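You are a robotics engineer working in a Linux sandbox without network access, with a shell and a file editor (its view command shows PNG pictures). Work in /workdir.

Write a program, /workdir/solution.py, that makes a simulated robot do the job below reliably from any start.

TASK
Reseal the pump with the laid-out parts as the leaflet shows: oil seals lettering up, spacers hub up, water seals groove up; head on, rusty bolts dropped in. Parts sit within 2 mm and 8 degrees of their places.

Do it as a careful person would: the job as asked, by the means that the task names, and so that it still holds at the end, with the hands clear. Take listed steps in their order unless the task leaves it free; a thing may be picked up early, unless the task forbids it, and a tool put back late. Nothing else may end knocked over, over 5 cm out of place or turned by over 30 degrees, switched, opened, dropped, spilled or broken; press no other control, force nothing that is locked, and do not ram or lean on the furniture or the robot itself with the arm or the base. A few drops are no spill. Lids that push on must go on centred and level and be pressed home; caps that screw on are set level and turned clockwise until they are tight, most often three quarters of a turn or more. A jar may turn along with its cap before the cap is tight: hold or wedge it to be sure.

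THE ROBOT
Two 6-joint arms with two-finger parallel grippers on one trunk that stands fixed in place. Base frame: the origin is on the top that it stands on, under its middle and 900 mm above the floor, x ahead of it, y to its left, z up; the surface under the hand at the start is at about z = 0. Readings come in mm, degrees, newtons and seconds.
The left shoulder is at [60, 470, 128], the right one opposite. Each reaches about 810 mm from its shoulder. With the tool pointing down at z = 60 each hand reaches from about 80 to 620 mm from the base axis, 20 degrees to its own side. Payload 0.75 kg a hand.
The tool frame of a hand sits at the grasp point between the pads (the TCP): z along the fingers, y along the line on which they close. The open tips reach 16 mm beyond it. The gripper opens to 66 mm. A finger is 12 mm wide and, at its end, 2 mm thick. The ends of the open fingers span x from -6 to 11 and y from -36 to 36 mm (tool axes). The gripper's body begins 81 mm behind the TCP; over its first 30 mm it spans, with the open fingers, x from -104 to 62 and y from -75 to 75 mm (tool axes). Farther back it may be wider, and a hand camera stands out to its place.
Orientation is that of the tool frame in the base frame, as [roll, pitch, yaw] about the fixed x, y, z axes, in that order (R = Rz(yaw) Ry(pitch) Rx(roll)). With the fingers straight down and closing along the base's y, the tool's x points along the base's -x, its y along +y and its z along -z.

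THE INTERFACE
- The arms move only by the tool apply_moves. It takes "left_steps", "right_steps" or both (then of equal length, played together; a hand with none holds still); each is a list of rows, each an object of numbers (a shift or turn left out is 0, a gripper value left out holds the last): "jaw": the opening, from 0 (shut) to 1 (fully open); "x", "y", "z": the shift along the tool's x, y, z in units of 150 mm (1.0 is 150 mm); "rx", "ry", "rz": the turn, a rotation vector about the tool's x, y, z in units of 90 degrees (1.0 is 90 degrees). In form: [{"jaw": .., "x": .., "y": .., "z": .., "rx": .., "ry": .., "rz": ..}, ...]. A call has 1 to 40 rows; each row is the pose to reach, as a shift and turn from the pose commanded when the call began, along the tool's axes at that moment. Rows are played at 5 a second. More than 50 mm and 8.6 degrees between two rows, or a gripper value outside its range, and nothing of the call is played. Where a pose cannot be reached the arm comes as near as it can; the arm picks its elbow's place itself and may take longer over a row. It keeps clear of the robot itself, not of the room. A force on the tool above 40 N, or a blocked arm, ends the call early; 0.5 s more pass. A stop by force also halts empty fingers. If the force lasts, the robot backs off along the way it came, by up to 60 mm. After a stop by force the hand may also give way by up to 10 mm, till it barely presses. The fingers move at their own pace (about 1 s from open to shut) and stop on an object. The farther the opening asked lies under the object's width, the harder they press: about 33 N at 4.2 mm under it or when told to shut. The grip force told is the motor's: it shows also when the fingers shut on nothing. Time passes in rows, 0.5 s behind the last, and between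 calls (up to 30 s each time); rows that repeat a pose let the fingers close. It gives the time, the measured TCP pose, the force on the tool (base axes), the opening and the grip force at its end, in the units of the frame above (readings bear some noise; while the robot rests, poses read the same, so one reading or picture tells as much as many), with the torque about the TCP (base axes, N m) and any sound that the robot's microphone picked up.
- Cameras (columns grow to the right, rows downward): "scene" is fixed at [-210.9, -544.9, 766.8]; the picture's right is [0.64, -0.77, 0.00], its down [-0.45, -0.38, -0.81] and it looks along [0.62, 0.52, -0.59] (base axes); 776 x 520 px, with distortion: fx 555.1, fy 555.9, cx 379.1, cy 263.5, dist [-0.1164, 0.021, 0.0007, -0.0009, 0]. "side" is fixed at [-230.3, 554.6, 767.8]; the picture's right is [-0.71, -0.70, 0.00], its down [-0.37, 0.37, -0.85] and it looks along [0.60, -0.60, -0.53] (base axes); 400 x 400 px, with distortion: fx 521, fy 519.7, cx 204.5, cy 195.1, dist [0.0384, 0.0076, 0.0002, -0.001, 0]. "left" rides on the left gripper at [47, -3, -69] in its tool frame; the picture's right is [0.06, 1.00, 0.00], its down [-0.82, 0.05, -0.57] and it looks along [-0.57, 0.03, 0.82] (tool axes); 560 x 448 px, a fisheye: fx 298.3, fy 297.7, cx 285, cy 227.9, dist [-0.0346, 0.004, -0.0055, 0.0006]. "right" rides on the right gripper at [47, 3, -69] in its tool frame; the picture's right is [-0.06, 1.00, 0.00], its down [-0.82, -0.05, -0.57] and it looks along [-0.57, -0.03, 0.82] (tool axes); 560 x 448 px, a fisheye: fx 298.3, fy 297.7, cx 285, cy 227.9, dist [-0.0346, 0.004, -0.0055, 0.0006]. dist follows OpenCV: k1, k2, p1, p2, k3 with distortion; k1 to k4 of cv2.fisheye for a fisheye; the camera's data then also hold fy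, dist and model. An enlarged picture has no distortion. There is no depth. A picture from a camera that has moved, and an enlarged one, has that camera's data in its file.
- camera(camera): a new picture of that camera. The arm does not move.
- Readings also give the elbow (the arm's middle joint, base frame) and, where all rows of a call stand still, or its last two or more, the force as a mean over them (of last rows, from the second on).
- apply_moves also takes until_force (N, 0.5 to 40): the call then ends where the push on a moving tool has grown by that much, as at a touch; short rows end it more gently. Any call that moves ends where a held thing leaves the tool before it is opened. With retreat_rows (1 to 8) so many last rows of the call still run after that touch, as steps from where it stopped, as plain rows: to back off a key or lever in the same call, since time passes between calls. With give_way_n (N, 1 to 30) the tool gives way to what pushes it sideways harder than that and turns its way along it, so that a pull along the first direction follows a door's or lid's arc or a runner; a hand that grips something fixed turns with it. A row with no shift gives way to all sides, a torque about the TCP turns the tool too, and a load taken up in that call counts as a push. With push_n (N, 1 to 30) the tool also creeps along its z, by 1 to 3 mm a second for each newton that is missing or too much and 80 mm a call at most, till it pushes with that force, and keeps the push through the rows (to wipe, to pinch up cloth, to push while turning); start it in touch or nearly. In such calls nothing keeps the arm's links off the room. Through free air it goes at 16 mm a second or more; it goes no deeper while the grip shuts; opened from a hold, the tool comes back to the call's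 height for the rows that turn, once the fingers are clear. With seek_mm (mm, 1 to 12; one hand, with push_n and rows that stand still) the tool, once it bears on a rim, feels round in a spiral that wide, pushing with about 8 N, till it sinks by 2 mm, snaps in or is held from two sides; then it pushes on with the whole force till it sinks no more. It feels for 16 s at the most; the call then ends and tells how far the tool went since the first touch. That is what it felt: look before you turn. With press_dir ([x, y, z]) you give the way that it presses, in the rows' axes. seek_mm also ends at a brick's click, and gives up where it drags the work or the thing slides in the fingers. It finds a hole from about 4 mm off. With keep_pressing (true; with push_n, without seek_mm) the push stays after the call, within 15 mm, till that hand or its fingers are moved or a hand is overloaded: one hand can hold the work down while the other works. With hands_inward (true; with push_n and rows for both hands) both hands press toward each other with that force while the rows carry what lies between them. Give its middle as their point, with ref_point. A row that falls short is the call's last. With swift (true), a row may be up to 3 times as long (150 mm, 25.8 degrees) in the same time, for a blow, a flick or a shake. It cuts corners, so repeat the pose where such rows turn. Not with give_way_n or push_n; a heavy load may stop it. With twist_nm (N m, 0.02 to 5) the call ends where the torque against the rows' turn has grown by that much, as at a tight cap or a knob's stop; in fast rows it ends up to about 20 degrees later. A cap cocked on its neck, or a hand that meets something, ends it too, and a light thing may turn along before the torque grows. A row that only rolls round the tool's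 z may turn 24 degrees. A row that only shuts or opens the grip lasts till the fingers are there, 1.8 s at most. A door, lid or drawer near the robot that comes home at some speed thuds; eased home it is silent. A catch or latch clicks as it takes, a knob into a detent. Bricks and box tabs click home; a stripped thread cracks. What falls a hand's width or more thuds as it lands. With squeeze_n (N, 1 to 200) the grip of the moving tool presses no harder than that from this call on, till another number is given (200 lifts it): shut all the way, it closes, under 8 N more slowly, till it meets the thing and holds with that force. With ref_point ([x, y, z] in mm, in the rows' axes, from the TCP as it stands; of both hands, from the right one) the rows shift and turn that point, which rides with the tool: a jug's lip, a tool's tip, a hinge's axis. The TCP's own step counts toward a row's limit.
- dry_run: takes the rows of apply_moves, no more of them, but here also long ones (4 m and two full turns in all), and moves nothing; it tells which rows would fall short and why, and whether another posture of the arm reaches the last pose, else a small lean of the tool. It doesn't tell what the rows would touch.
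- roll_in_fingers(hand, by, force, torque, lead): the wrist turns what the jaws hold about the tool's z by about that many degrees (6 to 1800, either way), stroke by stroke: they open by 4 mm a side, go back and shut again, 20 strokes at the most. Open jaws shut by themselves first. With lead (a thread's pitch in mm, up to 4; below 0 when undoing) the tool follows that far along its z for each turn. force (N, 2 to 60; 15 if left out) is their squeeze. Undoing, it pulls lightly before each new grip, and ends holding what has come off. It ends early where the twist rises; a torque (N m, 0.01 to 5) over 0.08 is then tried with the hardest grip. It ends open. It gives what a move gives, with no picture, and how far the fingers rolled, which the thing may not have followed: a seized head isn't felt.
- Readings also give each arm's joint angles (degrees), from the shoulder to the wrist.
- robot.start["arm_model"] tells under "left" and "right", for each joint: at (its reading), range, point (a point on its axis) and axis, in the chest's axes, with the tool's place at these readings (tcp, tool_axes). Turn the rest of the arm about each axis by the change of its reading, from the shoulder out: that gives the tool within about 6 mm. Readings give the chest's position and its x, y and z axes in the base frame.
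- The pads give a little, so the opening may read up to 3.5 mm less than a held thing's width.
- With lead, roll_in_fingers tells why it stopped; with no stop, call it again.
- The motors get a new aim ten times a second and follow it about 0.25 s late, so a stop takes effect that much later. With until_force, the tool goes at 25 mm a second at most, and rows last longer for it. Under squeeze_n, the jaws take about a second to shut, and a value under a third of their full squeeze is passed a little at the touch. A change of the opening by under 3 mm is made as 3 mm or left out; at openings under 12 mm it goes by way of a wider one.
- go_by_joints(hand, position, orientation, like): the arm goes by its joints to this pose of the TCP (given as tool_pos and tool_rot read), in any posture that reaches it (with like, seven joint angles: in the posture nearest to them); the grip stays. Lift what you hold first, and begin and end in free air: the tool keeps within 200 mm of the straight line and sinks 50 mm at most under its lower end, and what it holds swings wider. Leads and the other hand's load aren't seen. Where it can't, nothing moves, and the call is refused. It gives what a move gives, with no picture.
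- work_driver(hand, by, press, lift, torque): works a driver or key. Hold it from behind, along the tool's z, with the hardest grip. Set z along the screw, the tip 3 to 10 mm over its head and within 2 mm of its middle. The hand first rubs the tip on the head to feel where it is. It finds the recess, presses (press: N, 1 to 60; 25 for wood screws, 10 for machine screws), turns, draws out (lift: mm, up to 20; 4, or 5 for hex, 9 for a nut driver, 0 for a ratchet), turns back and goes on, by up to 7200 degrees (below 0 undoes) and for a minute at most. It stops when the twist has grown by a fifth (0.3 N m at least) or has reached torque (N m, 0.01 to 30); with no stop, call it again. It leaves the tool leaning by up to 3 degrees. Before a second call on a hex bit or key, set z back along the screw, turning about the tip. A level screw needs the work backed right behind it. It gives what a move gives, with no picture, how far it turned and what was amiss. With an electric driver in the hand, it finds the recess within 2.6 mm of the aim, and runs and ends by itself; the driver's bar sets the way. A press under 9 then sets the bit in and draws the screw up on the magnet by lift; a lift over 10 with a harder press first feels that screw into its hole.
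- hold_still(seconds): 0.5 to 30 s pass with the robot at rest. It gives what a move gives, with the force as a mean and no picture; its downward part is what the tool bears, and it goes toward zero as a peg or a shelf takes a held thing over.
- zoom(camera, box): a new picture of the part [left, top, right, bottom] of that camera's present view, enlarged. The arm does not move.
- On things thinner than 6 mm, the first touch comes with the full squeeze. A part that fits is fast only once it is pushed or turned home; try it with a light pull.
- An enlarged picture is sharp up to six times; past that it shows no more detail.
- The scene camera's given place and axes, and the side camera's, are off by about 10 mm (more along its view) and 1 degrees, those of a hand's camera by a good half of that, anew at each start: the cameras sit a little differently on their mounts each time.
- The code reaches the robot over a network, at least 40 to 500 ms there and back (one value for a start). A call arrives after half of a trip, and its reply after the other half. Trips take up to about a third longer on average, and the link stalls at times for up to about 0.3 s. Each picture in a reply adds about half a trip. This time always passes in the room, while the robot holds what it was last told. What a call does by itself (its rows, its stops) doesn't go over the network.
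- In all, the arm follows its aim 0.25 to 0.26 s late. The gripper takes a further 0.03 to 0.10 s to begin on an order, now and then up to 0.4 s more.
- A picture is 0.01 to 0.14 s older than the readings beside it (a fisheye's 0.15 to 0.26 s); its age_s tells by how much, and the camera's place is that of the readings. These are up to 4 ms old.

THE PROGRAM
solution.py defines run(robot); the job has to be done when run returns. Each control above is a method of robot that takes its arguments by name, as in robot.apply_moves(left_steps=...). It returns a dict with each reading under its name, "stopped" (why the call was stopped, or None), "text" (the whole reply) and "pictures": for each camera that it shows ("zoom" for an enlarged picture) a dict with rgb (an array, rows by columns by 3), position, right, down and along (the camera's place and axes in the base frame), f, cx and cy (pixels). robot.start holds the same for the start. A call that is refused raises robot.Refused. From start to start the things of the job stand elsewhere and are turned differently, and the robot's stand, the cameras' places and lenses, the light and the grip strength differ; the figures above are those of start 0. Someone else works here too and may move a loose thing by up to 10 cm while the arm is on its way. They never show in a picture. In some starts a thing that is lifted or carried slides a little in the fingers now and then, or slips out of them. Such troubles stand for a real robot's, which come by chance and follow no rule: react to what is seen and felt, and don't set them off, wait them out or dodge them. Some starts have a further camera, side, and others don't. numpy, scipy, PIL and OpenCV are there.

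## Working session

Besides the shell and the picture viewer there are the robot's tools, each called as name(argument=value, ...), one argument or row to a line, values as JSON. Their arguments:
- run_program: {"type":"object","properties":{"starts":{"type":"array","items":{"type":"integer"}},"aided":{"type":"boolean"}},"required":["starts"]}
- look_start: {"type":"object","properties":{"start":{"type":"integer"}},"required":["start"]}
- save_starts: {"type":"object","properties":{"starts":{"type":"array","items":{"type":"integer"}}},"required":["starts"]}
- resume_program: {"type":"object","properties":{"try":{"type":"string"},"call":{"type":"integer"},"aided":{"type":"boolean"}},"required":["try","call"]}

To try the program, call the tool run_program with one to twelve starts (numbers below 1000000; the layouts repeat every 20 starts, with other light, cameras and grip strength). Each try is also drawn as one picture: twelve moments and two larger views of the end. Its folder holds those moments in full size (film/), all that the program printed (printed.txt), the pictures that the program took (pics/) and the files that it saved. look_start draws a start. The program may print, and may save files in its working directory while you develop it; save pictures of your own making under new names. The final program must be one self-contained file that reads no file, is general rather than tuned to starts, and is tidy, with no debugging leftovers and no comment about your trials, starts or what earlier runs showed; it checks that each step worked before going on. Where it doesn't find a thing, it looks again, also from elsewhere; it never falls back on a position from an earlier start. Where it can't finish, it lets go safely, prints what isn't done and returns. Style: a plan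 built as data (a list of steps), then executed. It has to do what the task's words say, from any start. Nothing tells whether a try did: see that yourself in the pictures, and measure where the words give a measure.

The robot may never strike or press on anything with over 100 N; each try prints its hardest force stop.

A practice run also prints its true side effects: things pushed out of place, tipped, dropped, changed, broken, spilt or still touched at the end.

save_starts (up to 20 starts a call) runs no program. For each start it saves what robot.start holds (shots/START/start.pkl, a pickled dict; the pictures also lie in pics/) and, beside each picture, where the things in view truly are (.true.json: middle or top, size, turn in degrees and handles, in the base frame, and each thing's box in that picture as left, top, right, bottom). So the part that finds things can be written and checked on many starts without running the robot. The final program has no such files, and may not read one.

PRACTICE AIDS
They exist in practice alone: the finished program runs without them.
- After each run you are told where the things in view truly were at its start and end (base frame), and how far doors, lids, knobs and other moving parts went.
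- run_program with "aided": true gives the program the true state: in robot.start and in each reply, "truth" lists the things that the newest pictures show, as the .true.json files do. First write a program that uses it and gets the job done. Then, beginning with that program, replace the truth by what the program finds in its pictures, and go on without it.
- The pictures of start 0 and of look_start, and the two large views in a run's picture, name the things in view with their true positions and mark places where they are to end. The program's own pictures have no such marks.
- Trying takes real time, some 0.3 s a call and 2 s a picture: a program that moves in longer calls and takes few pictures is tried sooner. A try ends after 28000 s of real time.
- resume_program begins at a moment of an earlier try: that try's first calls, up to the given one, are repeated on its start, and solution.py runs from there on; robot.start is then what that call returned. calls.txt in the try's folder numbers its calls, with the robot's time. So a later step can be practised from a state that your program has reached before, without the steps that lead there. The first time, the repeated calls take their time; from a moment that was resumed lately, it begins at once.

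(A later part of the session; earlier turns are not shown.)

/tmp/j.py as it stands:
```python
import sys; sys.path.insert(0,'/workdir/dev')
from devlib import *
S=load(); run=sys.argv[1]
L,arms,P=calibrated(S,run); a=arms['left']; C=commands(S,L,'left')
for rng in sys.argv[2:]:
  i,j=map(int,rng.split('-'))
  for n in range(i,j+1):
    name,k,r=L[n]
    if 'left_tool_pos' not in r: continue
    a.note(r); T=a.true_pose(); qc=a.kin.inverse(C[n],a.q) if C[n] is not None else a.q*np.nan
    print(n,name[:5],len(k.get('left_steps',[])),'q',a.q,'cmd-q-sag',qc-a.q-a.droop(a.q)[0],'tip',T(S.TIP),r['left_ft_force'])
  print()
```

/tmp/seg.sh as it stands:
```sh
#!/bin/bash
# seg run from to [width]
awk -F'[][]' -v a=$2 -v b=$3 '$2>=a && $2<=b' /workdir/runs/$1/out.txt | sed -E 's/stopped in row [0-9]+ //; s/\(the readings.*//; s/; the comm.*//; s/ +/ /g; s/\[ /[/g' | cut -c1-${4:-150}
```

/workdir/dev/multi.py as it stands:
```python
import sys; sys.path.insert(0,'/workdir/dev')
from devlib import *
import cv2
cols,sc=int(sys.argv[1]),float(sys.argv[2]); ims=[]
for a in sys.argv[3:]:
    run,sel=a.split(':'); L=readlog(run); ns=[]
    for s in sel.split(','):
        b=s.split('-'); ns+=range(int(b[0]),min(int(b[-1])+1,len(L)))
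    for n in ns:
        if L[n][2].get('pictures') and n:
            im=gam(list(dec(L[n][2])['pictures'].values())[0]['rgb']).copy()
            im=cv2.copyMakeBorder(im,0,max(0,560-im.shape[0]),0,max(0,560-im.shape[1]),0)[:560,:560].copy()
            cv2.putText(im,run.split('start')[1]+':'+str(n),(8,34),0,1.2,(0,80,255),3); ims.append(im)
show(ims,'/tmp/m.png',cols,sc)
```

```bash
cd /workdir; /tmp/seg.sh 030_start46 40 196 140 | grep -E "down|hold|reloc"; cat dev/src/f_bench.py; sed -n 1,186p dev/src/g_stock.py
```

```text
[67] relocate oil seal [221.91 -4.33 1.92] [0.11 -0.11 0.56] 9.61 0.99
[71] down [-0.56 0.52 0.27] left -90 -10 0
[74] hold oil seal [2.3 0.95 16.54] [-1.96 0.45 -0.58] 18.33 0.38 jaw 19.60
[76] put down [176.11 -19.91 0.21] [1.88 -4.08 -1.28]
[80] relocate oil seal [173.25 -20.89 -0.51] [-2.86 -0.98 -0.72] 0.13 1.00
[83] down [0.23 -0.31 0.97] left -160 0 0
[86] hold oil seal [2.96 0.42 16.01] [0.28 -0.08 -0.92] 3.40 0.80 jaw 19.20
[88] hold oil seal [3.03 0.42 15.86] [0.06 -0. -0.15] 0.25 0.78 jaw 19.20
[92] hold oil seal [3.04 0.44 16.42] [0.01 0.02 0.55] 3.68 0.97 jaw 19.20
[102] relocate oil seal [379.22 77.33 0.07] [0.55 0.46 -0.15] 0.02 1.00
[105] down [2.19 -1.68 0.47] left -20 0 0
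[108] hold oil seal [5.14 0.45 16.8 ] [-0.68 -0.05 -0.06] 8.31 0.88 jaw 19.20
[110] hold oil seal [5.44 0.43 16.47] [0.3 -0.02 -0.33] 6.93 0.83 jaw 19.20
[113] hold oil seal [5.56 0.41 16.17] [0.12 -0.02 -0.3 ] 1.48 0.96 jaw 19.20
[124] relocate oil seal [294.4 -173.33 -0.65] [0.16 -0.75 -0.84] 0.00 1.00
[129] down [-0.27 -0.83 1.13] right -30 0 0
[132] hold oil seal [2.79 0.33 16.67] [-0.14 -0.17 -0.63] 3.56 0.75 jaw 19.20
[134] put down [165.57 -49.07 0.21] [0.42 1.05 -0.54]
[139] relocate oil seal [164.38 -50.57 -0.09] [-1.2 -1.51 -0.29] 0.08 1.00
[141] down [-0.63 -2.51 0.49] left -160 0 0
[144] hold oil seal [3.88 0.41 15.84] [-0.43 -0.09 -0.83] 3.09 0.76 jaw 19.20
[146] hold oil seal [3.72 0.44 16.78] [-0.16 0.03 0.93] 1.97 0.78 jaw 19.20
[150] hold oil seal [3.83 0.43 16.65] [0.11 -0.01 -0.12] 1.61 0.96 jaw 19.20
[157] relocate scuffed spacer [413.11 21.16 1.03] [0.11 0.16 0.82] 0.10 0.87
[161] down [0.57 -1.23 0.55] left -70 -10 0
[164] hold scuffed spacer [6.64 0.37 19.73] [0.01 -0.13 -0.24] 0.77 0.81 jaw 17.80
[166] hold scuffed spacer [6.66 0.4 19.69] [0.02 0.02 -0.04] 0.07 0.79 jaw 17.80
[170] hold scuffed spacer [6.58 0.41 19.87] [-0.08 0.01 0.18] 0.58 0.78 jaw 17.80
[177] relocate clean spacer [267.01 90.83 0.65] [0.01 -0.17 0.45] 0.46 0.84
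[182] down [-0.55 -0.02 0.79] left -120 0 0
[185] hold clean spacer [3.24 0.44 19.21] [0.09 -0.06 -0.49] 0.44 0.77 jaw 17.40
[187] hold clean spacer [3.27 0.37 19.4 ] [0.03 -0.06 0.19] 0.45 0.78 jaw 17.40
[191] hold clean spacer [3.23 0.36 19.53] [-0.04 -0.02 0.13] 0.30 0.80 jaw 17.40
# ---------------------------------------------------------------- what stands on the bench

TRUNK_ROOM = 50.0  # round the robot's own trunk
PUMP_HEIGHT = 81.0
PUMP_BOXES = [(-66, 66, -97, 97, 14), (-45, 45, -68, 68, 82), (-8, 8, -38, 38, 103), (-50, 50, 68, 135, 100)]
HEAD_BOXES = [(-30, 30, -67, 67, 25), (-10, 10, -67, 67, 48), (-11, 11, -42, 42, 58)]


class Part:
    """A loose part: where it lies, or how a hand holds it."""

    def __init__(self, kind, pose):
        self.kind, self.pose, self.fitted = kind, pose, False
        self.hold = self.first_hold = None

    @property
    def middle(self):
        return middle_of(self.kind, self.pose)


def disc(radius):
    return cv2.getStructuringElement(cv2.MORPH_ELLIPSE, (2 * radius + 1, 2 * radius + 1))


def finger_points(jaw):
    """Points on the fingers, in the tool's frame."""
    return np.array([TIP + (x * (6 + 0.15 * back), side * (jaw / 2 + out * min(2 + 0.5 * back, 38)), -back)
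                     for back in (0, 4, 9, 16, 25, 36, 50, 65, 80) for x in (-1, -0.5, 0, 0.5, 1)
                     for side in (-1, 1) for out in (0, 1)])


BODY = np.array([(x, y, z) for x in np.linspace(-62, 62, 7) for y in np.linspace(-75, 75, 8) for z in (-81, -125)]
                + [(x, y, z) for x in (-104, -83) for y in (-30, -10, 10, 30) for z in (-81, -125)]
                + [(x, y, z) for x in (30, 50, 70) for y in (-22, 0, 22) for z in (-64, -90)]
                + [(45 * x, 45 * y, z) for x, y, _ in spokes(8) for z in (-160, -200)], float)


class Bench:
    """A map of heights: the pump, the parts and all else that the survey showed."""

    def __init__(self, chart, pump, parts):
        self.low, self.pump, self.parts = chart.low, pump, parts
        self.clutter = np.zeros(chart.dark.shape, np.float32)
        known = cv2.dilate(np.uint8(self.heights() > 0), disc(3))
        brass = cv2.dilate(known, disc(25)) & cv2.dilate(np.uint8(chart.yellow > 0.08), disc(3))
        taken = cv2.morphologyEx(np.uint8(chart.taken()) & ~(known | brass), cv2.MORPH_OPEN, disc(1))
        broad = taken & cv2.dilate(cv2.morphologyEx(taken, cv2.MORPH_OPEN, disc(16)), disc(8))
        rim = np.ones_like(taken)
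        rim[1:-35, 1:-1] = chart.views[1:-35, 1:-1] == 0
        self.clutter += np.maximum(7 * taken, 19 * broad)
        self.clutter[(rim & taken) > 0] = 100

    def draw_boxes(self, heights, pose, boxes, foot):
        for x0, x1, y0, y1, top in sorted(boxes, key=lambda box: box[4]):
            corners = pose([(x0, y0, 0), (x1, y0, 0), (x1, y1, 0), (x0, y1, 0)])[:, :2] - self.low
            cv2.fillConvexPoly(heights, np.int32(np.round(corners[:, ::-1])), float(foot + top))

    def heights(self, but=None):
        heights = self.clutter.copy()
        self.draw_boxes(heights, self.pump, PUMP_BOXES, 0)
        for part in self.parts:
            if part is but or part.hold is not None:
                continue
            if part.kind == "head":
                self.draw_boxes(heights, part.pose, HEAD_BOXES, part.pose.p[2])
                continue
            ends = part.pose(np.outer((0, -34) if part.kind == "bolt" else (0, 0), UP))
            width, top = {"bolt": (9, 5), "spacer": (26, 8)}.get(shape_of(part.kind), (21, 5))
            layer = np.zeros_like(heights)
            cv2.line(layer, *np.int32(np.round(ends[:, 1::-1] - self.low[::-1])).tolist(), float(ends[0, 2] + top), width)
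            heights = np.maximum(heights, layer)
        return heights

    def under(self, image, points):
        """A map's values under these points."""
        index = np.clip(np.round(points[..., :2] - self.low).astype(int), 0, np.array(image.shape) - 1)
        return image[index[..., 0], index[..., 1]]

    def room(self, but=None):
        """How far each spot lies from the nearest thing and from the map's edge."""
        return ndimage.distance_transform_edt(np.pad(self.heights(but)[1:-1, 1:-1] == 0, 1))


class Clearance:
    """Judges poses of a hand against the heights on the bench."""

    def __init__(self, bench, jaw, but=None):
        self.under, self.heights = bench.under, bench.heights(but)
        self.near = cv2.dilate(self.heights, disc(3))
        self.wide = cv2.dilate(self.heights, disc(10))
        self.fingers = finger_points(jaw)

    def clear(self, points, gap):
        return bool((points[:, 2] > self.under(self.wide, points) + gap).all() and radial(points).min() > TRUNK_ROOM)

    def cost(self, pose):
        """Grows as the fingers come near small things; infinite if the hand would strike something."""
        fingers, body = pose(self.fingers), pose(BODY)
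        near = self.under(self.near, fingers)
        if not self.clear(body, 5) or ((near > 12) & (near > fingers[:, 2])).any():
            return math.inf
        height = np.maximum(fingers[:, 2], 0.1)
        return 3.0 * (self.under(self.heights, fingers) > height).sum() + 0.7 * (near > height).sum()

    def passes(self, poses, load):
        """Whether the hand, and these points of its load, can swing through these poses."""
        return self.clear(np.concatenate([pose(np.r_[self.fingers, BODY, load]) for pose in poses]), 12)

    def shows(self, camera, point):
        """Whether nothing stands between a camera and the neighbourhood of a point."""
        sight = point + np.linspace(0.1, 0.9, 25)[:, None] * (camera - point)
        return bool((self.under(self.wide, sight) < np.maximum(sight[:, 2], 15)).all())
# ---------------------------------------------------------------- taking stock

NO_LOAD = np.zeros((0, 3))
SPACERS = ("scuffed spacer", "clean spacer", "clean spacer")


def cheapest(options, surcharge=lambda option: 0.0):
    """Of tuples that begin with a cost, the cheapest with its surcharge added; None if all are infinite."""
    best = (math.inf,)
    for option in sorted(options, key=lambda option: option[0]):
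        if option[0] >= best[0]:
            break
        cost = option[0] + surcharge(option)
        if cost < best[0]:
            best = (cost,) + option[1:]
    return best if best[0] < math.inf else None


class Workcell:
    """The two arms and what they know of the bench."""

    def __init__(self, robot):
        self.left, self.right = self.arms = [Arm(robot, hand) for hand in HANDS]
        self.parts, self.bench, self.pump, self.active = [], None, None, None
        self.level, self.surveys = 0.0, 0
        self.spacer_tops, self.bosses, self.bolt_views = {}, {}, {}

    # -- moving about

    def use(self, arm):
        """Get the other arm out of the way."""
        if self.active not in (None, arm):
            park(self.active)
        self.active = arm

    def go(self, arm, goal, jaw=None, load=NO_LOAD, pace=35.0):
        """Travel to a true pose, as low as the things on the way allow."""
        self.use(arm)
        clearance = Clearance(self.bench, max(arm.jaw, jaw or 0))
        for _ in range(3):
            for height in range(30, 250, 20):
                legs = arm.route(goal, height, pace)
                swing_over = arm.steps(legs[0][0], legs[1][0], 12, False)
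                if clearance.passes([arm.true_pose(q) for q in swing_over], load):
                    break
            if not arm.follow(legs, jaw):
                return
        raise Failed("the %s arm was stopped on its way" % arm.hand)

    def view(self, point, distance, arms=None, yaws=range(-180, 180, 15), slant=18.0):
        """Bring a hand camera to look at a point from about this slant; gives the arm."""
        def blocked(option):
            _, arm, pose = option
            return 0.0 if clearance.passes([pose], NO_LOAD) and clearance.shows(pose(arm.mount.p), point) else math.inf

        clearance, options = Clearance(self.bench, OPEN), []
        for arm, yaw, lean, aim in product(arms or self.arms, yaws, range(-40, 21, 10), (TIP, TIP + 22 * EX)):
            sight = unit(aim - arm.mount.p)
            pose = pose_at(point, arm.mount.p + distance * sight, attitude(yaw, lean))
            q = arm.joints(pose)
            if q is not None:
                cost = arm.strain(q) + 0.6 * abs(angle_between(pose.rot @ sight, -UP) - slant)
                options.append((cost + 0.03 * np.abs(q - arm.q).max() + 8 * (arm is not self.active), arm, pose))
        best = cheapest(options, blocked)
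        if best is None:
            if distance > 260:
                raise Failed("no hand can get a view of %s" % np.round(point))
            return self.view(point, distance + 30, arms, yaws, slant)
        self.go(best[1], best[2], OPEN)
        return best[1]

    # -- the survey

    def survey(self):
        """Pictures of the whole bench; the first ones calibrate the arms, later ones come from elsewhere."""
        pictures = []
        if self.bench is None:
            for arm in self.arms:
                arm.take_command()
            self.active = self.left
        for arm in reversed(self.arms):
            self.use(arm)
            for pose in survey_poses(arm, self.surveys):
                if self.bench is None:
                    arm.travel(pose, 150)
                else:
                    while not Clearance(self.bench, OPEN).passes([pose], NO_LOAD):
                        pose = pose.shifted(20 * UP)
                    if arm.margin(arm.joints(pose)) < 3:
                        continue
                    self.go(arm, pose, OPEN)
                pictures.append(arm.look())
        self.surveys += 1
        if self.bench is None:
            calibrate(self.arms, pictures)
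        return pictures

    def take_stock(self):
        """Survey the bench and make out the parts that are new or have moved."""
        pictures = self.survey()
        chart = Map(pictures, self.level + 3)
        measured = self.pump is not None
        if not measured:
            middle, yaw, score = chart.pump()
            if score < 0.4:
                raise Lost("the pump was not found")
        pump = self.pump if measured else Pose(middle + PUMP_HEIGHT * UP, rot_z(yaw))
        before = [part for part in self.parts if not part.fitted]
        self.parts = [part for part in self.parts if part.fitted]
        for seen in self.candidates(chart, pump):
            same = [part for part in before if part.kind.endswith(seen.kind) and radial(part.middle - seen.middle) < 7]
            self.parts.append(same[0] if same else seen)
        self.name_spacers(pictures)
        self.bench = Bench(chart, pump, self.parts)
        if not measured:
            self.measure_pump()
        self.name_seals()
        self.bench = Bench(chart, self.pump, self.parts)
        note("stock", [(p.kind, p.middle) for p in self.parts])

    def candidates(self, chart, pump):
        """What the map shows of loose parts, clear of the pump and the head."""
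        def loose(spot):
            x, y, _ = pump.inv()(spot)
            return (abs(x) > 66 or not -97 < y < 140) and not any((np.abs(head.pose.inv()(spot))[:2] < (32, 68)).all()
                                                                  for head in heads)

        heads, table = [], self.level * UP
        middle, yaw, score = chart.head()
        if score > 0.45 and not self.count("head", fitted=True):
            heads.append(Part("head", Pose(middle + table, rot_z(yaw))))
        parts = list(heads)
        for kind, found, count in (("seal", chart.seals(), 9), ("spacer", chart.spacers(), 3), ("bolt", chart.bolts(), 5)):
            found = [spot for spot in found if loose(spot[0])]
            for spot in [spot for spot in found if spot[1] > 0.45 * found[0][1]][:count - self.count(kind, fitted=True)]:
                parts.append(Part(kind, resting(kind, spot[0] + table, spot[2] if kind == "bolt" else 0)))
        return parts

    def count(self, kind, fitted=None):
        return sum(part.kind.endswith(kind) and fitted in (None, part.fitted) for part in self.parts)

    def name_spacers(self, pictures):
        """Of the spacers without a name, the dullest is the scuffed one if that is missing."""
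        names = list(SPACERS)
        for part in self.parts:
            if part.kind in names:
                names.remove(part.kind)
        nameless = [(brassiness(pictures, part.pose.p), part) for part in self.parts if part.kind == "spacer"]
        note("spacers", [(b, p.pose.p) for b, p in nameless])
        if len(set(names)) == 1 or (len(nameless) == len(names) and not any(math.isnan(b) for b, _ in nameless)):
            for name, (_, part) in zip(names, sorted(nameless, key=lambda pair: pair[0])):
                part.kind = name

    def name_seals(self):
        """Look at the dark rings from close by, the likeliest first, till six seals are known."""
        while self.count("oil seal") < 3 or self.count("water seal") < 3:
            nameless = [part for part in self.parts if part.kind == "seal"]
            if not nameless:
                break
            part = max(nameless[:max(1, 6 - self.count(" seal"))], key=lambda part: part.pose.p[1])
            fit, kind = see_seal(self.view(part.middle, 125).zoom(part.middle, 22), part.pose, 6)
            note("inspect", kind, part.pose.p, fit.pose.p, angle_between(fit.pose.rot[:, 2], UP), fit.share)
            part.kind, part.pose = kind or "seal", fit.pose
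            if kind is None:
                self.parts.remove(part)
        self.parts[:] = [part for part in self.parts if part.kind != "seal"]
        levels = [part.pose.p[2] for part in self.parts if part.kind.endswith("seal") and not part.fitted]
        if len(levels) > 3:
            change = float(np.median(levels)) - self.level
            self.level += change
            for part in self.parts:
                if not part.fitted and not part.kind.endswith("seal"):
                    part.pose = part.pose.shifted(change * UP)

    def measure_pump(self):
        pictures, pump = [], self.bench.pump
        for yaw, slant, reach in ((-90, 17, 24), (-45, 27, 5)):
            self.view(pump.p, 175, [self.left], [heading(pump.rot[:, 0]) + yaw], slant)
            pictures.append(self.left.zoom(pump(np.r_[HOLES, PLUNGERS]), reach + 5))
            fit = see_pump(pictures, pump, reach)
            pump = fit.pose
            note("pump", pump.p, heading(pump.rot[:, 0]), fit.share, [fit.share_of(k) for k in range(6)])
        if fit.share < 0.45:
            raise Lost("the pump's holes and plungers were not made out")
        self.pump = self.bench.pump = pump
        self.plungers = pump(PLUNGERS)
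```

```bash
cd /workdir; /tmp/seg.sh 030_start41 182 480 170 | grep -v -E "^\[[0-9]+\] (relocate|down)"; python /tmp/j.py 030_start41 295-303 | cut -c1-170
```

```text
[182] RESULT oil seal 2 [-0.29 -0.47 -1.61] tilt 2.94 -96 0.91
[182] === STEP scuffed spacer on plunger 1 t 369 real 757 cpu 28
[191] hold scuffed spacer [3.23 0.41 19.67] [0.26 -0.09 0.13] 0.13 0.66 jaw 17.70
[193] put down [199.49 -50.05 -0.5 ] [2.49 1.97 -1.19]
[204] hold scuffed spacer [2.89 0.34 19.5 ] [-0.2 -0.16 0.06] 0.16 0.79 jaw 17.70
[206] hold scuffed spacer [2.92 0.3 19.38] [0.04 -0.04 -0.12] 0.39 0.75 jaw 17.70
[206] plunger 0 [0. -30.81 13.56] 0.92
[210] hold scuffed spacer [2.86 0.28 19.55] [-0.06 -0.02 0.17] 0.16 0.76 jaw 17.70
[210] hooked [0.11 0.26 -9.12] [0.17 0.04 -9.5 ] 0.19 [1.20 -1.80 4.40]
[211] seat [0.33 -0.13 -1.14] [2.70 -3.70 11.90]
[215] RESULT scuffed spacer 0 [-0.24 -0.15 -0.83] tilt 0.47 -95 0.84
[215] === STEP clean spacer on plunger 2 t 435 real 884 cpu 31
[225] hold clean spacer [5.84 0.42 19.67] [0.17 -0.08 -0.32] 0.27 0.78 jaw 17.90
[227] hold clean spacer [5.96 0.4 19.55] [0.12 -0.02 -0.12] 0.27 0.82 jaw 17.90
[227] plunger 1 [-0.22 -0.8 13.52] 0.98
[231] hold clean spacer [5.86 0.4 19.77] [-0.1 0. 0.21] 0.35 0.84 jaw 17.90
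[231] hooked [-0.32 0.29 -8.92] [-0.27 0.1 -8.92] 0.20 [3.20 -1.70 4.70]
[232] seat [0.07 -0.12 -0.39] [4.30 -2.80 11.80]
[236] RESULT clean spacer 1 [-0.67 0.12 -0.24] tilt 0.47 -123 0.85
[236] === STEP clean spacer on plunger 3 t 468 real 956 cpu 33
[245] hold clean spacer [10.85 0.38 19.28] [0.11 -0.12 0.23] 0.15 0.78 jaw 17.70
[247] put down [413.63 61.03 -0.5 ] [4.31 -1.1 -1.12]
[257] not held clean spacer 0.00
[270] hold clean spacer [3.65 0.45 19.36] [-0.46 -0.05 -0.03] 0.68 0.80 jaw 17.90
[272] hold clean spacer [3.71 0.4 19.24] [0.06 -0.05 -0.11] 0.39 0.76 jaw 17.90
[272] plunger 2 [-0.4 29.13 13.47] 1.00
[276] hold clean spacer [3.42 0.38 19.57] [-0.29 -0.02 0.33] 1.42 0.81 jaw 17.90
[276] hooked [-0.38 0.67 -8.8 ] [-0.21 0.2 -8.89] 1.45 [2.70 -2.10 4.90]
[277] seat [-0.11 -0.04 -0.59] [3.60 -2.60 12.10]
[281] RESULT clean spacer 2 [-0.19 -0.23 -0.18] tilt 0.34 -138 0.88
[281] === STEP water seal on plunger 1 t 550 real 1102 cpu 36
[283] pushed in 0 [0.83 -1. 0.48] [-4.70 3.90 11.40]
[295] hold water seal [2.89 0.39 15.43] [0.03 -0.11 -1.14] 0.76 0.79 jaw 18.60
[297] hold water seal [2.68 0.39 15.72] [-0.21 0. 0.28] 0.40 0.78 jaw 18.60
[297] plunger 0 [-0.25 -30.66 13.2 ] 1.00
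[299] laid [0.11 0.42 1.64] 18.60
[303] RESULT water seal 0 [-0.17 -0.24 -0.57] tilt 0.45 162 0.86
[303] === STEP water seal on plunger 2 t 587 real 1167 cpu 37
[305] pushed in 1 [-1.81 1.23 0.16] [-8.80 6.80 11.60]
[317] hold water seal [1.46 0.32 16.64] [-1.11 -0.18 -0.72] 1.62 0.85 jaw 19.80
[319] hold water seal [1.44 0.29 16.66] [-0.02 -0.03 0.03] 0.19 0.76 jaw 19.80
[319] plunger 1 [-0.38 -0.42 13.77] 1.00
[327] laid [-0.01 0.65 -1.1 ] 19.60
[331] RESULT water seal 1 [-0.37 0.49 0.47] tilt 5.85 91 0.75
[337] rub [-0.11 -0.23 5. ] 14.60
[338] rubbed [-0.56 -0.57 4.34]
[341] RESULT water seal 1 [0.12 -0.14 -0.7 ] tilt 0.45 -137 0.86
[341] === STEP water seal on plunger 3 t 646 real 1281 cpu 39
[343] pushed in 2 [-2.18 1.75 0.13] [-7.80 5.80 12.70]
[352] hold water seal [3.6 0.39 16.89] [-0.23 -0.11 0.19] 0.17 0.76 jaw 19.90
[354] put down [199.54 -51.1 -0.5 ] [2.45 3.08 -0.3 ]
[364] hold water seal [2.01 0.36 16.15] [-0.35 -0.14 0.62] 0.91 0.82 jaw 19.90
[366] hold water seal [1.59 0.33 16.69] [-0.42 -0.03 0.54] 0.94 0.72 jaw 19.90
[366] plunger 2 [-0.31 29.79 13.78] 0.99
[369] laid [0.54 0.21 -0.98] 20.50
[373] RESULT water seal 2 [0.32 0.11 0.74] tilt 6.36 48 0.84
[376] rub [-0.22 -0.14 3.68] 14.60
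[377] rubbed [-1.22 1.85 4.44]
[380] RESULT water seal 2 [-0.26 -0.73 -0.81] tilt 0.39 169 0.86
[380] CHECKPOINT w
[380] === STEP head on the pump t 722 real 1418 cpu 42
[382] head [566.28 67.72 0.85] [1.78 1.22 1.34] 131.64 0.92 20.33 [1.00 1.00 0.00 0.00 0.00 0.94 0.83]
[382] RESULT head [171.32 -134.82 -82.48] [-0.2 0.15 132.06]
[382] hop right 38 -4 40 [48.13 55.59 50.09 -12.72 20.62 15.29]
[390] took head right 25.60 [0.26 0.9 0.93]
[391] lifted 41.01 [48.06 55.33 43.43 -9.98 26.2 12.75] [-18.50 -22.60 -11.20] 25.50
[393] swung [507.68 102.84 40.16] [44.4 55.3 44.07 47.99 38.94 -60.19] [-1.50 0.00 -16.10] 25.50
[394] set down 6.08 [44.22 57.81 46.26 53.93 35.02 -67.66] [-5.30 -5.30 -0.30]
[395] set down 6.14 [44.22 58.18 46.08 55.49 34.36 -69.48] [-5.80 -4.70 0.60]
[396] set down 6.22 [44.2 58.41 46.19 57.25 33.62 -71.02] [-6.00 -6.60 -0.50]
[397] set down 6.73 [44.15 58.56 46.42 59.35 32.89 -72.86] [-11.40 -10.40 1.70]
[404] head [514.99 106.46 0.28] [-1.89 -4.22 -0.56] 167.13 1.00 44.69 [1.00 1.00 1.00 1.00 1.00 1.00 0.99]
[404] RESULT head [119.75 -96.45 -83.09] [0.06 0.07 167.55]
[404] hop left 52 -48 -90 [27.46 44.86 64.35 36.55 68.79 -93.86]
[409] took head left 26.40 [1.4 0.24 0.56]
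[410] lifted 52.88 [27.34 45.16 53.7 34.38 76.59 -87.16] [-22.00 11.90 -13.00] 25.50
[413] swung [149.11 60.66 54.7 ] [75.26 44.97 54.03 3.63 122.31 -166.12] [5.20 -17.10 -11.00] 25.50
[414] set down 8.69 [75.25 47.08 58.78 2.93 115.07 -167.36] [3.50 -11.60 11.90]
[415] set down 7.14 [75.27 46.89 59.29 2.79 114.45 -167.46] [4.90 -15.00 12.00]
[416] set down 7.14 [75.27 46.92 59.25 2.79 114.47 -167.45] [1.00 -5.90 12.00]
[417] set down 6.74 [75.28 46.87 59.38 2.77 114.3 -167.45] [2.80 -13.40 12.00]
[422] head [150.44 59.12 -1.31] [0.65 -1.21 -1.59] 28.43 1.00 48.00 [1.00 1.00 1.00 1.00 1.00 1.00 1.00]
[422] RESULT head [-244.45 -146.46 -84.63] [-0.04 0.05 28.84]
[428] took head left 27.90 [-2.5 0.09 -0.78]
[429] lifted [0.1 -1.26 34.91] [79.81 14.77 100.55 -7.6 60.68 15.78] [0.60 -4.40 -21.60] 25.50
[431] head in hand [-0.21 0.48 -11.22] [0.23 0.18 0.99] 0.81 [0.46 1.00 1.00 0.90 1.00 0.84 0.66]
[431] pump beside head [-0.5 -0.57 -0.32] [0. 0. 0.06] 0.95 [1.00 1.00 0.88 0.88 1.00]
[437] over pump [1.1 -0.1 24.81] [-1.7 -2.76 -0.31] [12.70 -9.40 -13.00]
[444] over pump [0.13 0.1 11.22] [-0.59 -1.13 -0.36] [-9.10 6.30 -13.00]
[445] over pump [0.91 -0.06 9.86] [-0.38 -1.13 -0.26] [-11.10 8.80 12.70]
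[446] over pump [1.3 -2.58 9.53] [-1.08 -1.39 -0.07] [-4.00 0.80 19.60]
[447] over pump [2.1 -2.84 8.93] [-1.07 -1.37 0.13] [-2.90 1.70 19.60]
[448] over pump [2. -2.13 8.93] [-1.19 -1.68 0.09] [0.10 0.00 19.00]
[455] head [397.19 204.43 88.27] [-0.08 4.08 -3.86] -0.97 0.58 20.37 [0.71 0.28 0.88 0.38 0.50 0.67 0.48]
[457] head [397.36 206. 89.35] [0.09 5.65 -2.78] -0.47 0.58 18.72 [0.62 0.48 0.20 0.43 0.37 0.51 0.87]
[457] RESULT head [1.4 2.32 5.87] [-0.07 -0.01 -0.05]
[462] took head left 25.50 [0.39 -0.63 -0.57]
[463] lifted [2.21 1.14 34.97] [37.79 11.87 86.67 -1.9 79.7 -56.41] [5.20 -5.00 -18.10] 25.50
[465] head in hand [-0.23 -0.95 -10.59] [-1.37 0.22 0.11] 0.55 [0.62 0.25 1.00 0.31 0.47 0.49 0.69]
[465] pump beside head [-0.51 -0.37 -0.37] [0. -0. 0.04] 0.90 [1.00 1.00 0.60 0.92 1.00]
[469] over pump [0.97 -0.57 23.91] [-1.75 -2.41 -0.13] [11.80 -9.90 -11.60]
[476] over pump [1.01 0.31 10.9 ] [-0.79 -1.07 -0.1 ] [-3.00 2.70 -8.50]
[477] over pump [1.33 0.4 10.68] [-0.69 -0.87 -0.12] [-7.70 6.70 17.80]
[478] over pump [2.3 -0.1 9.7] [-1.2 -1.47 -0.01] [-4.10 2.90 21.80]
[479] over pump [2.71 0.32 9.78] [-0.89 -1.55 0.07] [-3.90 3.00 20.90]
[480] over pump [2.76 -0.26 9.45] [-1.09 -1.55 0.09] [-3.50 2.50 22.20]
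296 apply 18 q [ 44.91  20.82  81.1   -6.03  78.48 -48.21] cmd-q-sag [-0.06  0.86  0.24  0.14  0.06 -0.03] tip [396.29 157.14 112.23] [1.9, -1.8, 5.1]
298 apply 8 q [ 43.71  18.62  86.45  -6.45  74.65 -49.47] cmd-q-sag [-0.24  0.97  0.04  0.01  0.18 -0.25] tip [395.51 172.87 102.25] [1.4, -2.3, 4.3]
299 apply 8 q [ 43.6   19.32  86.46  -6.38  74.62 -49.75] cmd-q-sag [-0.13  1.13  0.02 -0.05  0.21  0.03] tip [395.7  173.56  96.71] [1.4, -2.2, 7.3]
300 apply 2 q [ 43.46  19.77  86.54  -6.38  74.7  -49.95] cmd-q-sag [ 0.01  0.68 -0.06 -0.05  0.13  0.23] tip [395.69 175.04  92.76] [-5.1, 3.9, 1.0]
301 apply 3 q [ 43.46  18.72  85.9   -6.55  76.48 -49.8 ] cmd-q-sag [ 0.01 -0.29 -1.19  0.13  0.44 -0.  ] tip [393.97 177.36 104.2 ] [0.7, -0.3, -6.8]
302 apply 4 q [ 39.2   14.44  87.97  -2.01  76.52 -55.06] cmd-q-sag [-0.01 -0.76  0.3   0.15  0.05  0.08] tip [397.52 195.51 126.63] [9.4, -8.2, -1.0]
```

```bash
cd /workdir; cat dev/src/j_head.py
```

```text
# ---------------------------------------------------------------- fitting the head

HEAD_WEIGHT = 11.0
TOWER_GRIP, DEEP_GRIP = 39.0, 32.5  # the levels at which the fingers take a tower
TOWER_WIDTH = 26.0
SHOULDER_TORQUE = 11.6  # N m with which the shoulder still lifts
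PLATE = np.array([(x, y, 0) for x in np.linspace(-29, 29, 5) for y in np.linspace(-66, 66, 10)])


def tower_grasp(side, lean, askew=0.0, roll=0.0, level=TOWER_GRIP):
    """The tool's pose in the head's frame; the fingers close across the head's width."""
    return pose_at(level * UP, TIP - 5 * UP, rot_z(side) @ turn((roll, 0, 0)) @ attitude(askew, lean))


def closes_on_tower(grasp):
    """Whether the fingers stay clear of the outer towers when they hold the middle one."""
    points = grasp(finger_points(TOWER_WIDTH + 0.4))
    outer = radial(np.abs(points) - (0, 30, 0))
    return not ((outer < np.where(points[:, 2] < 47, 13, 11)) & (points[:, 2] < HEAD_HEIGHT + 2)).any()


def holds_tower(arm):
    return -3 < arm.jaw - TOWER_WIDTH < 5


def shoulder_torque(arm, pose):
    """What the arm's own weight and the head's ask of the shoulder."""
    elbow, wrist, tool = arm.kin.frames(arm.kin.inverse(pose))
    weights = 20.6 * (elbow - arm.kin.shoulder) + 12.5 * (wrist - elbow) + 4.35 * (tool.p - wrist)
    out = rot_z(heading(wrist - arm.kin.shoulder))[:, 0]
    return (weights + 10.3 * (tool(TIP) - arm.kin.shoulder)) @ out / 1000


def swung(arm, pose, rise, waist, twist):
    """A tool's pose after the elbow has raised the wrist, the waist has turned and the hand has swung round the wrist."""
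    elbow, wrist, _ = arm.kin.frames(arm.kin.inverse(pose))
    z = wrist[2] - elbow[2] + rise
    wrist = elbow + unit((wrist - elbow) * [1, 1, 0]) * math.sqrt(arm.kin.fore ** 2 - z ** 2) + z * UP
    wrist = arm.kin.shoulder + rot_z(waist) @ (wrist - arm.kin.shoulder)
    return pose_at(wrist, -arm.kin.hand * UP, rot_z(waist + twist) @ pose.rot)


class HeadFitter(RingFitter):
    """Brings the head within the shoulder's strength and sets it on the pump."""

    def find_head(self, part, arms=None):
        """Look at the head from above; gives whether its fifth boss was made out."""
        best = None
        for slant in (8, 30):
            arm = self.view(part.pose((HEAD_HEIGHT + 4) * UP), 150, arms, slant=slant)
            fit, lead = see_head(arm.zoom(part.pose(HOLES + BOSS_HEIGHT * UP), 26), part.pose, 16)
            note("head", fit.pose.p, fit.pose.p - part.pose.p, heading(fit.pose.rot[:, 0]), fit.share, lead, [fit.share_of(k) for k in range(7)])
            if best is None or fit.share > best[0].share:
                best = fit, lead
            if fit.share > 0.6 and lead > 12:
                break
        if best[0].share < 0.42:
            raise Lost("the head is not where it stood")
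        part.pose = best[0].pose
        return best[1] > 12

    def carrying_grasp(self, part):
        """A grasp in which the left arm can lift the head and set it on the pump; None if there is none."""
        arm, clearance, options = self.left, Clearance(self.bench, 42, part), []
        for side, lean in product((-90, 90), range(-20, 16, 5)):
            grasp = tower_grasp(side, lean, level=DEEP_GRIP)
            poses = [part.pose @ grasp, self.pump @ grasp]
            poses += [poses[0].shifted((self.pump.p[2] + 50 - part.pose.p[2]) * UP), poses[1].shifted(40 * UP)]
            cost = sum(arm.strain(arm.joints(pose)) for pose in poses) / 2 + 0.3 * abs(lean + 5)
            if cost < math.inf and max(shoulder_torque(arm, pose) for pose in poses) < SHOULDER_TORQUE:
                options.append((cost, grasp))
        on_bench = part.pose.p[2] < PUMP_HEIGHT / 2
        best = cheapest(options, lambda option: on_bench and clearance.cost(part.pose @ option[1]))

    def hops(self, part):
        """Arms, grasps, and turns of waist and hand that bring the head to a free spot nearer by, with their costs."""
        room, clearance, home = self.bench.room(part), Clearance(self.bench, 42, part), self.left.kin.shoulder
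        turns = np.array(list(product(range(-60, 61, 4), range(-160, 161, 10))))
        by_waist, by_both = (np.array([rot_z(waist + k * twist).T for waist, twist in turns]) for k in (0, 1))
        options = []
        for side, lean, askew, roll in product((-90, 90), range(-54, -11, 7), (-7, 0, 7), (-8, 0, 8)):
            grasp = tower_grasp(side, lean, askew, roll)
            pose = part.pose @ grasp
            if not closes_on_tower(grasp) or clearance.cost(pose) > 0:
                continue
            for arm in self.arms:
                q = arm.joints(pose)
                if arm.margin(q) < 3 or q[ELBOW] < 36:
                    continue
                wrist = pose(-arm.kin.hand * UP)
                plate = (((wrist - arm.kin.shoulder) @ by_waist)[:, None] + (part.pose(PLATE) - wrist) @ by_both
                         + arm.kin.shoulder)
                reach, gap = radial(plate.mean(1) - home), self.bench.under(room, plate).min(1)
                cost = (np.maximum(0, reach - 400) * 0.3 + np.maximum(0, 16 - gap) * 2 + np.abs(turns) @ (0.1, 0.04)
                        + 1.5 * max(0, 66 - q[ELBOW]) + 0.2 * abs(lean) + 0.5 * abs(askew) + 0.9 * abs(roll))
                nearer = reach < radial(part.pose.p - home) - 30
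                options += [(cost[k], arm, grasp, *turns[k]) for k in np.flatnonzero(nearer & (gap > 7))]
        return sorted(options, key=lambda option: option[0])

    def plan_hop(self, part):
        """The arm, the grasp, the rise and the turns of the best hop whose way is clear."""
        clearance = Clearance(self.bench, 42, part)
        for _, arm, grasp, waist, twist in self.hops(part):
            start, load = part.pose @ grasp, grasp.inv()(PLATE)
            end = swung(arm, start, 0, waist, twist)
            if arm.margin(arm.joints(end)) < 6 or clearance.cost(end) > 0:
                continue
            for rise in (26, 38, 52):
                path = [swung(arm, start, rise, waist * t, twist * t) for t in np.linspace(0, 1, 24)]
                joints = np.array([q for q in map(arm.joints, path) if arm.margin(q) > 3])
                if len(joints) < len(path) or np.abs(np.diff(joints, axis=0)).max() > 25:
                    break
                if clearance.passes(path, load):
                    return arm, grasp, rise, waist, twist
        raise Failed("there is no way to bring the head nearer")

    def close_on_tower(self, part, arm, grasp):
        goal = part.pose @ grasp
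        self.go(arm, arm.true_pose(arm.above(goal, 32)), 44)
        arm.follow([(arm.above(goal, 8), 6, False)])
        arm.align(TIP, goal(TIP), 1.0, 4)
        arm.lower(TIP, goal(TIP)[2], urges=1)
        arm.relax()
        arm.grip(0)
        part.hold = arm.true_pose().inv() @ part.pose
        note("took head", arm.hand, arm.jaw, (goal.inv() @ arm.true_pose()).p)
        if not holds_tower(arm):
            self.let_go_of_head(part, arm)
            raise Lost("the head is not in the fingers")

    def take_head(self, part, arm, grasp):
        self.close_on_tower(part, arm, grasp)
        arm.load = HEAD_WEIGHT

    def set_head_back(self, part, arm):
        """Set the head down where it was taken, if it is still in the fingers."""
        if arm.jaw > 10:
            there = part.pose @ part.hold.inv()
            if radial(there.p - arm.true_pose().p) > 15:
                self.go(arm, there.shifted(45 * UP), load=part.hold(PLATE - 20 * UP), pace=18)
            arm.move(there.shifted(4 * UP), pace=3, rest=2)
        pose = part.pose
        self.let_go_of_head(part, arm)
        part.pose = pose

    def let_go_of_head(self, part, arm):
        arm.load = 0.0
        arm.relax()
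        pose = arm.true_pose() @ part.hold
        part.pose, part.hold = Pose(pose.p, rot_z(heading(pose.rot[:, 0]))), None
        arm.grip(44)
        arm.rise(36)

    def hop(self, part):
        """Far out the shoulder cannot lift the head, but it can hold still while the other joints move it."""
        arm, grasp, rise, waist, twist = self.plan_hop(part)
        note("hop", arm.hand, rise, waist, twist, arm.joints(part.pose @ grasp))
        self.take_head(part, arm, grasp)
        start, level = arm.true_pose(), part.pose.p[2]

        def height():
            return (arm.true_pose() @ part.hold).p[2] - level

        for _ in range(8):
            if height() < rise - 5:
                arm.move(swung(arm, arm.true_pose(), rise - height() + 1, 0, 0), pace=5, rest=2)
                note("lifted", height(), arm.q, arm.reading[arm.hand + "_ft_force"], arm.jaw)
                continue
            arm.relax()
            here = arm.true_pose()
            wrists = [pose(-arm.kin.hand * UP) - arm.kin.shoulder for pose in (start, here)]
            waist_left = waist - wrap(heading(wrists[1]) - heading(wrists[0]))
            twist_left = wrap(waist + twist - waist_left - turn_of(here.rot @ start.rot.T)[2])
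            count = 3 + int(max(abs(waist_left + twist_left) / 3.5, abs(twist_left) / 3.5, abs(waist_left)))
            eased = (1 - np.cos(np.linspace(0, math.pi, count)[1:])) / 2
            stopped = arm.move(*[swung(arm, here, 0, waist_left * t, twist_left * t) for t in eased], rest=2)
            note("swung", (arm.true_pose() @ part.hold).p, arm.q, arm.reading[arm.hand + "_ft_force"], arm.jaw)
            if not stopped:
                break
        for _ in range(4):
            arm.rise(-height() - 5, 4, rest=2)
            note("set down", height(), arm.q, arm.reading[arm.hand + "_ft_force"])
            if height() < 3:
                break
        self.let_go_of_head(part, arm)
        part.pose.p[2] = level

    def sight_head(self, part):
        """Hold the head beside the pump and measure both in one picture; gives the pump's pose, or None if it slipped."""
        arm = self.left
        arm.rise(32, 4)
        note("lifted", (arm.true_pose() @ part.hold).p - part.pose.p, arm.q, arm.reading["left_ft_force"], arm.jaw)
        if holds_tower(arm):
            beside = self.pump.shifted(self.pump.rot @ (-74, 0, 42))
            self.go(arm, beside @ part.hold.inv(), load=part.hold(PLATE - 8 * UP), pace=18)
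        if not holds_tower(arm):
            return None
        picture = arm.zoom(np.r_[self.pump(HOLES), (arm.true_pose() @ part.hold)(HOLES + BOSS_HEIGHT * UP)], 12)
        fit = see_held_head(picture, part.hold)
        hold = picture.tool.inv() @ fit.pose
        note("head in hand", (part.hold.inv() @ hold).p, turn_of((part.hold.inv() @ hold).rot), fit.share, [fit.share_of(k) for k in range(7)])
        if fit.share > 0.4:
            part.hold = hold
        fit = Fit([picture], partial(pump_outline, plungers=()), self.pump, (1, 1, 1, 0.1, 0.1, 0.3),
                  reaches=(8, 6, 4, 3), least=0.03)
        note("pump beside head", fit.pose.p - self.pump.p, turn_of(self.pump.rot.T @ fit.pose.rot), fit.share, [fit.share_of(k) for k in range(5)])
        return fit.pose if fit.share > 0.4 else self.pump

    def set_head_on(self, part):
        """Lower the head over the rings; where it rests on them, work it about under part of its weight."""
        arm, pump = self.left, self.sight_head(part)
        if pump is None:
            return self.set_head_back(part, arm)

        def head_at(offset, yaw=0.0):
            return pump @ Pose(offset, rot_z(yaw)) @ part.hold.inv()

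        def height():
            off = pump.inv() @ arm.true_pose() @ part.hold
            note("over pump", off.p, turn_of(off.rot), arm.reading["left_ft_force"])
            return off.p[2]

        arm.move(head_at(36 * UP), pace=8)
        arm.follow([(arm.above(head_at(3 * UP), 20), 3, True)], rest=2)
        for z in (11, -9):
            arm.align(part.hold.p, pump(max(z, 5) * UP), 0.6)
            height()
            arm.lower(part.hold.p, pump.p[2] + z, 2, rest=2)
        for radius in (2, 3, 4, 5):
            z = height()
            if z < 2.2:
                break
            round_about = [head_at(radius * way + (z - 5) * UP, 1.2 * (-1) ** k) for k, way in enumerate(spokes(8))]
            arm.move(*round_about, head_at((z - 5) * UP), head_at(-9 * UP), pace=1.5, rest=2)
        self.let_go_of_head(part, arm)

    def fit_head(self, part, _):
        for _ in range(8):
            known = self.find_head(part, [self.left] if part.pose.p[2] > PUMP_HEIGHT / 2 else None)
            off = self.pump.inv() @ part.pose
            note("RESULT head", off.p, turn_of(off.rot))
            if radial(off.p) < 2.2 and abs(off.p[2]) < 2 and abs(heading(off.rot[:, 0])) < 4:
                return
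            grasp = self.carrying_grasp(part) if known or radial(off.p) < 20 else None
            if grasp:
                self.take_head(part, self.left, grasp)
                self.set_head_on(part)
            else:
                self.hop(part)
        raise Failed("the head does not sit on the pump")
```

```bash
cd /workdir; python dev/multi.py 3 1.2 030_start41:380,431,455,465,457 030_start45:$(grep "head in hand" runs/030_start45/out.txt | head -1 | tr -d '[' | cut -d']' -f1); for s in 41 42 43 44 45 47 35 30 34 38; do echo "# $s"; grep -E "head in hand|beside head|over pump" runs/030_start$s/out.txt | head -9 | sed -E 's/ +/ /g; s/\[ /[/g' | cut -c1-120; grep "RESULT head" runs/030_start$s/out.txt | tail -1; done
```

```text
# 41
[431] head in hand [-0.21 0.48 -11.22] [0.23 0.18 0.99] 0.81 [0.46 1.00 1.00 0.90 1.00 0.84 0.66]
[431] pump beside head [-0.5 -0.57 -0.32] [0. 0. 0.06] 0.95 [1.00 1.00 0.88 0.88 1.00]
[437] over pump [1.1 -0.1 24.81] [-1.7 -2.76 -0.31] [12.70 -9.40 -13.00]
[444] over pump [0.13 0.1 11.22] [-0.59 -1.13 -0.36] [-9.10 6.30 -13.00]
[445] over pump [0.91 -0.06 9.86] [-0.38 -1.13 -0.26] [-11.10 8.80 12.70]
[446] over pump [1.3 -2.58 9.53] [-1.08 -1.39 -0.07] [-4.00 0.80 19.60]
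[447] over pump [2.1 -2.84 8.93] [-1.07 -1.37 0.13] [-2.90 1.70 19.60]
[448] over pump [2. -2.13 8.93] [-1.19 -1.68 0.09] [0.10 0.00 19.00]
[465] head in hand [-0.23 -0.95 -10.59] [-1.37 0.22 0.11] 0.55 [0.62 0.25 1.00 0.31 0.47 0.49 0.69]
[597] RESULT head [2.83 2.92 7.28] [-0.03  0.1   1.7 ]
# 42
[426] head in hand [-0.35 0.16 -13.5 ] [-0.28 -0.01 0.51] 0.89 [1.00 0.78 1.00 0.99 1.00 0.92 0.70]
[426] pump beside head [-0.52 0.3 -0.53] [0. -0. -0.] 0.87 [1.00 1.00 1.00 0.34 1.00]
[434] over pump [1.7 -0.98 24.65] [-2.19 -2.65 0.1 ] [11.50 -10.20 -9.70]
[441] over pump [0.64 0.68 9.3 ] [-0.73 -0.93 0.07] [-2.70 2.50 -8.20]
[442] over pump [0.64 0.15 2.75] [0.15 -0.11 -0.05] [-13.70 11.50 4.20]
[443] over pump [1.36 -1.3 3.1 ] [-0.53 -0.83 -0.19] [-1.80 1.70 12.60]
[444] over pump [1.48 -1.81 3.35] [-0.84 -0.95 -0.39] [1.00 -3.40 14.90]
[445] over pump [1.36 -1.99 3.63] [-0.83 -1.14 -0.4 ] [-4.70 3.00 11.90]
[451] RESULT head [ 0.3  -0.61 -0.49] [-0.11  0.01 -0.03]
# 43
[512] head in hand [-0.38 0.31 -1.58] [-0.22 0.34 -0.1 ] 0.81 [1.00 1.00 0.98 0.83 0.71 0.78 0.71]
[512] pump beside head [-0.83 -0.01 -0.87] [0. 0. 0.03] 0.82 [1.00 1.00 1.00 0.12 1.00]
[514] over pump [0.23 -0.37 22.12] [-1.83 -2.09 -0.17] [16.80 -14.80 -10.40]
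[518] over pump [0.4 0.19 9.95] [-0.75 -1.08 -0.41] [-4.10 3.20 -8.20]
[519] over pump [0.54 -0.69 7.46] [-0.25 -0.77 -0.69] [-11.10 8.40 13.60]
[520] over pump [-0.17 -1.66 0.07] [-0.76 -0.37 -0.46] [2.70 -3.20 13.70]
[525] RESULT head [-1.2  -0.35 -1.4 ] [-0.09  0.03  0.44]
# 44
[432] head in hand [-0.13 0.25 -1.26] [0.22 -0.11 -0.01] 0.81 [1.00 0.57 1.00 1.00 0.96 0.83 0.60]
[432] pump beside head [-0.66 -0.5 -0.44] [0. 0. -0.01] 1.00 [1.00 1.00 1.00 1.00 1.00]
[438] over pump [0.58 -0.54 24.96] [-1.69 -2.3 0.12] [9.80 -7.60 -12.10]
[443] over pump [0.06 -0.53 8.77] [-0.66 -0.46 0.11] [-0.80 -0.30 -5.90]
[444] over pump [-0.34 0.3 -0.19] [0.31 0.47 0.16] [-11.30 7.30 4.00]
[449] RESULT head [-0.61  0.37 -0.58] [ 0.02 -0.14  0.28]
# 45
[409] head in hand [0.27 -0.97 -2.33] [-0.09 0.1 0.05] 0.77 [0.96 1.00 0.88 0.94 0.71 0.82 0.45]
[409] pump beside head [-0.04 -0.66 0.36] [-0.01 0. 0.05] 0.91 [1.00 1.00 0.58 0.96 1.00]
[417] over pump [1.23 -0.35 25.94] [-2.17 -2.71 0.41] [7.20 -4.20 -14.90]
[419] over pump [0.39 -0.44 11.84] [-1.13 -1.17 0.29] [-2.60 2.20 -8.10]
[420] over pump [0.85 -1.08 7.71] [-0.85 -0.56 0.23] [-11.50 7.60 10.60]
[421] over pump [0.6 -0.79 -0.44] [-0.76 -0.34 0.04] [4.00 -2.50 12.70]
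[426] RESULT head [ 0.09 -1.41 -0.71] [ 0.07  0.04 -0.21]
# 47
[441] head in hand [0.7 0.28 -2.31] [0.14 -0.08 0.12] 0.81 [0.75 1.00 0.83 0.90 1.00 0.80 0.68]
[441] pump beside head [0.03 -0.23 -0.09] [-0. 0. -0.02] 0.94 [1.00 1.00 0.88 0.83 1.00]
[449] over pump [-0.1 -1.51 24.37] [-2.08 -2.31 -0.05] [10.30 -8.00 -11.90]
[455] over pump [0.51 0.04 10.1 ] [-0.66 -1.15 -0.21] [-6.60 5.30 -10.90]
[456] over pump [3.54 -1.25 6.83] [-0.63 -0.76 0.34] [-5.40 6.60 12.10]
[457] over pump [2.78 -5.39 6.98] [-1.54 -1.34 0.24] [-1.30 0.30 18.20]
[458] over pump [1.66 -2.02 1.41] [-0.95 -0.75 0.06] [-0.50 0.30 14.70]
[463] RESULT head [ 0.57 -1.3  -1.25] [-0.03  0.06 -0.04]
# 35
[528] head in hand [-0.66 1.15 -12.07] [0.3 0.08 0.93] 0.86 [1.00 0.79 1.00 1.00 1.00 0.92 0.57]
[528] pump beside head [-0.57 0.6 0.23] [0.01 -0. -0.02] 0.81 [1.00 1.00 1.00 0.06 1.00]
[533] over pump [0.44 -0.63 25.27] [-2.05 -2.27 0.39] [9.90 -9.10 -12.10]
[535] over pump [0.77 -0.17 11.74] [-1.09 -0.82 0.29] [-2.20 2.80 -7.50]
[536] over pump [3.41 0.82 7.81] [-0.48 -0.65 0.4 ] [-7.50 5.80 11.10]
[537] over pump [1.4 -1.89 3.92] [-0.8 -0.83 -0.19] [1.40 -1.90 15.30]
[538] over pump [1.98 -2.3 4.12] [-1.02 -1.22 -0.42] [2.70 -3.00 14.60]
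[539] over pump [1.98 -2.3 4.62] [-0.92 -1.23 -0.42] [2.80 -2.70 15.60]
[545] RESULT head [0.33 0.16 0.53] [-0.1   0.06  0.17]
# 30
[434] head in hand [0.15 -0.35 -1.28] [-0.06 0.17 -0.04] 0.80 [1.00 1.00 0.96 0.90 0.88 0.80 0.55]
[434] pump beside head [-0.15 0.02 -0.06] [-0. -0. 0.04] 0.63 [0.96 1.00 0.21 0.00 1.00]
[442] over pump [0.96 -0.13 25.73] [-1.41 -2.44 -0.59] [14.60 -12.20 -9.20]
[444] over pump [0.27 0.17 9.91] [-0.37 -0.84 -0.44] [-3.40 1.90 -8.30]
[445] over pump [0.03 0.27 -0.46] [0.79 0.29 -0.56] [-12.10 10.20 -1.60]
[450] RESULT head [ 0.01 -0.45 -0.87] [-0.06 -0.01 -0.33]
# 34
[391] head in hand [0.73 -0.27 -10.62] [0.48 -0.3 0.11] 0.81 [1.00 1.00 0.67 0.95 1.00 0.81 0.59]
[391] pump beside head [-0.31 -0.26 -0.38] [0. 0. 0.] 0.75 [1.00 1.00 0.05 0.71 1.00]
[394] over pump [0.7 -0.83 23.4 ] [-1.15 -2.86 -0.37] [13.60 -6.20 -13.80]
[396] over pump [0.36 -0.16 10.23] [-0.43 -0.97 -0.28] [-3.40 1.70 -6.40]
[397] over pump [0.15 0.11 1.75] [0.38 0.32 -0.55] [-11.10 4.10 10.40]
[402] RESULT head [ 0.46  0.07 -0.62] [-0.04 -0.07 -0.66]
# 38
[480] head in hand [-0.3 1.33 -1.97] [-0.09 -0.07 0.13] 0.83 [1.00 0.96 1.00 0.96 0.75 0.80 0.69]
[480] pump beside head [-0.83 0.44 0.32] [0.01 -0.01 -0.05] 0.82 [1.00 1.00 1.00 0.08 1.00]
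[485] over pump [0.7 -0.09 22.6 ] [-1.14 -1.9 -0.05] [2.40 -1.40 -16.00]
[488] over pump [0.22 -0.43 7.67] [-0.1 -0.13 -0.01] [-4.70 1.60 -8.20]
[489] over pump [0.94 0.16 6.37] [0.61 0.35 -0.06] [-12.90 8.90 17.60]
[490] over pump [2.23 -1.63 6.05] [-0.63 -1.11 -0.58] [-3.40 1.40 24.60]
[491] over pump [2.4 -2.01 5.83] [-0.85 -1.2 -0.88] [-3.50 1.70 23.90]
[492] over pump [0.62 -2.02 -0.05] [-0.11 -0.43 -0.62] [-2.40 0.80 16.20]
[497] RESULT head [ 0.32 -0.18 -0.23] [-0.09  0.01  0.19]
```

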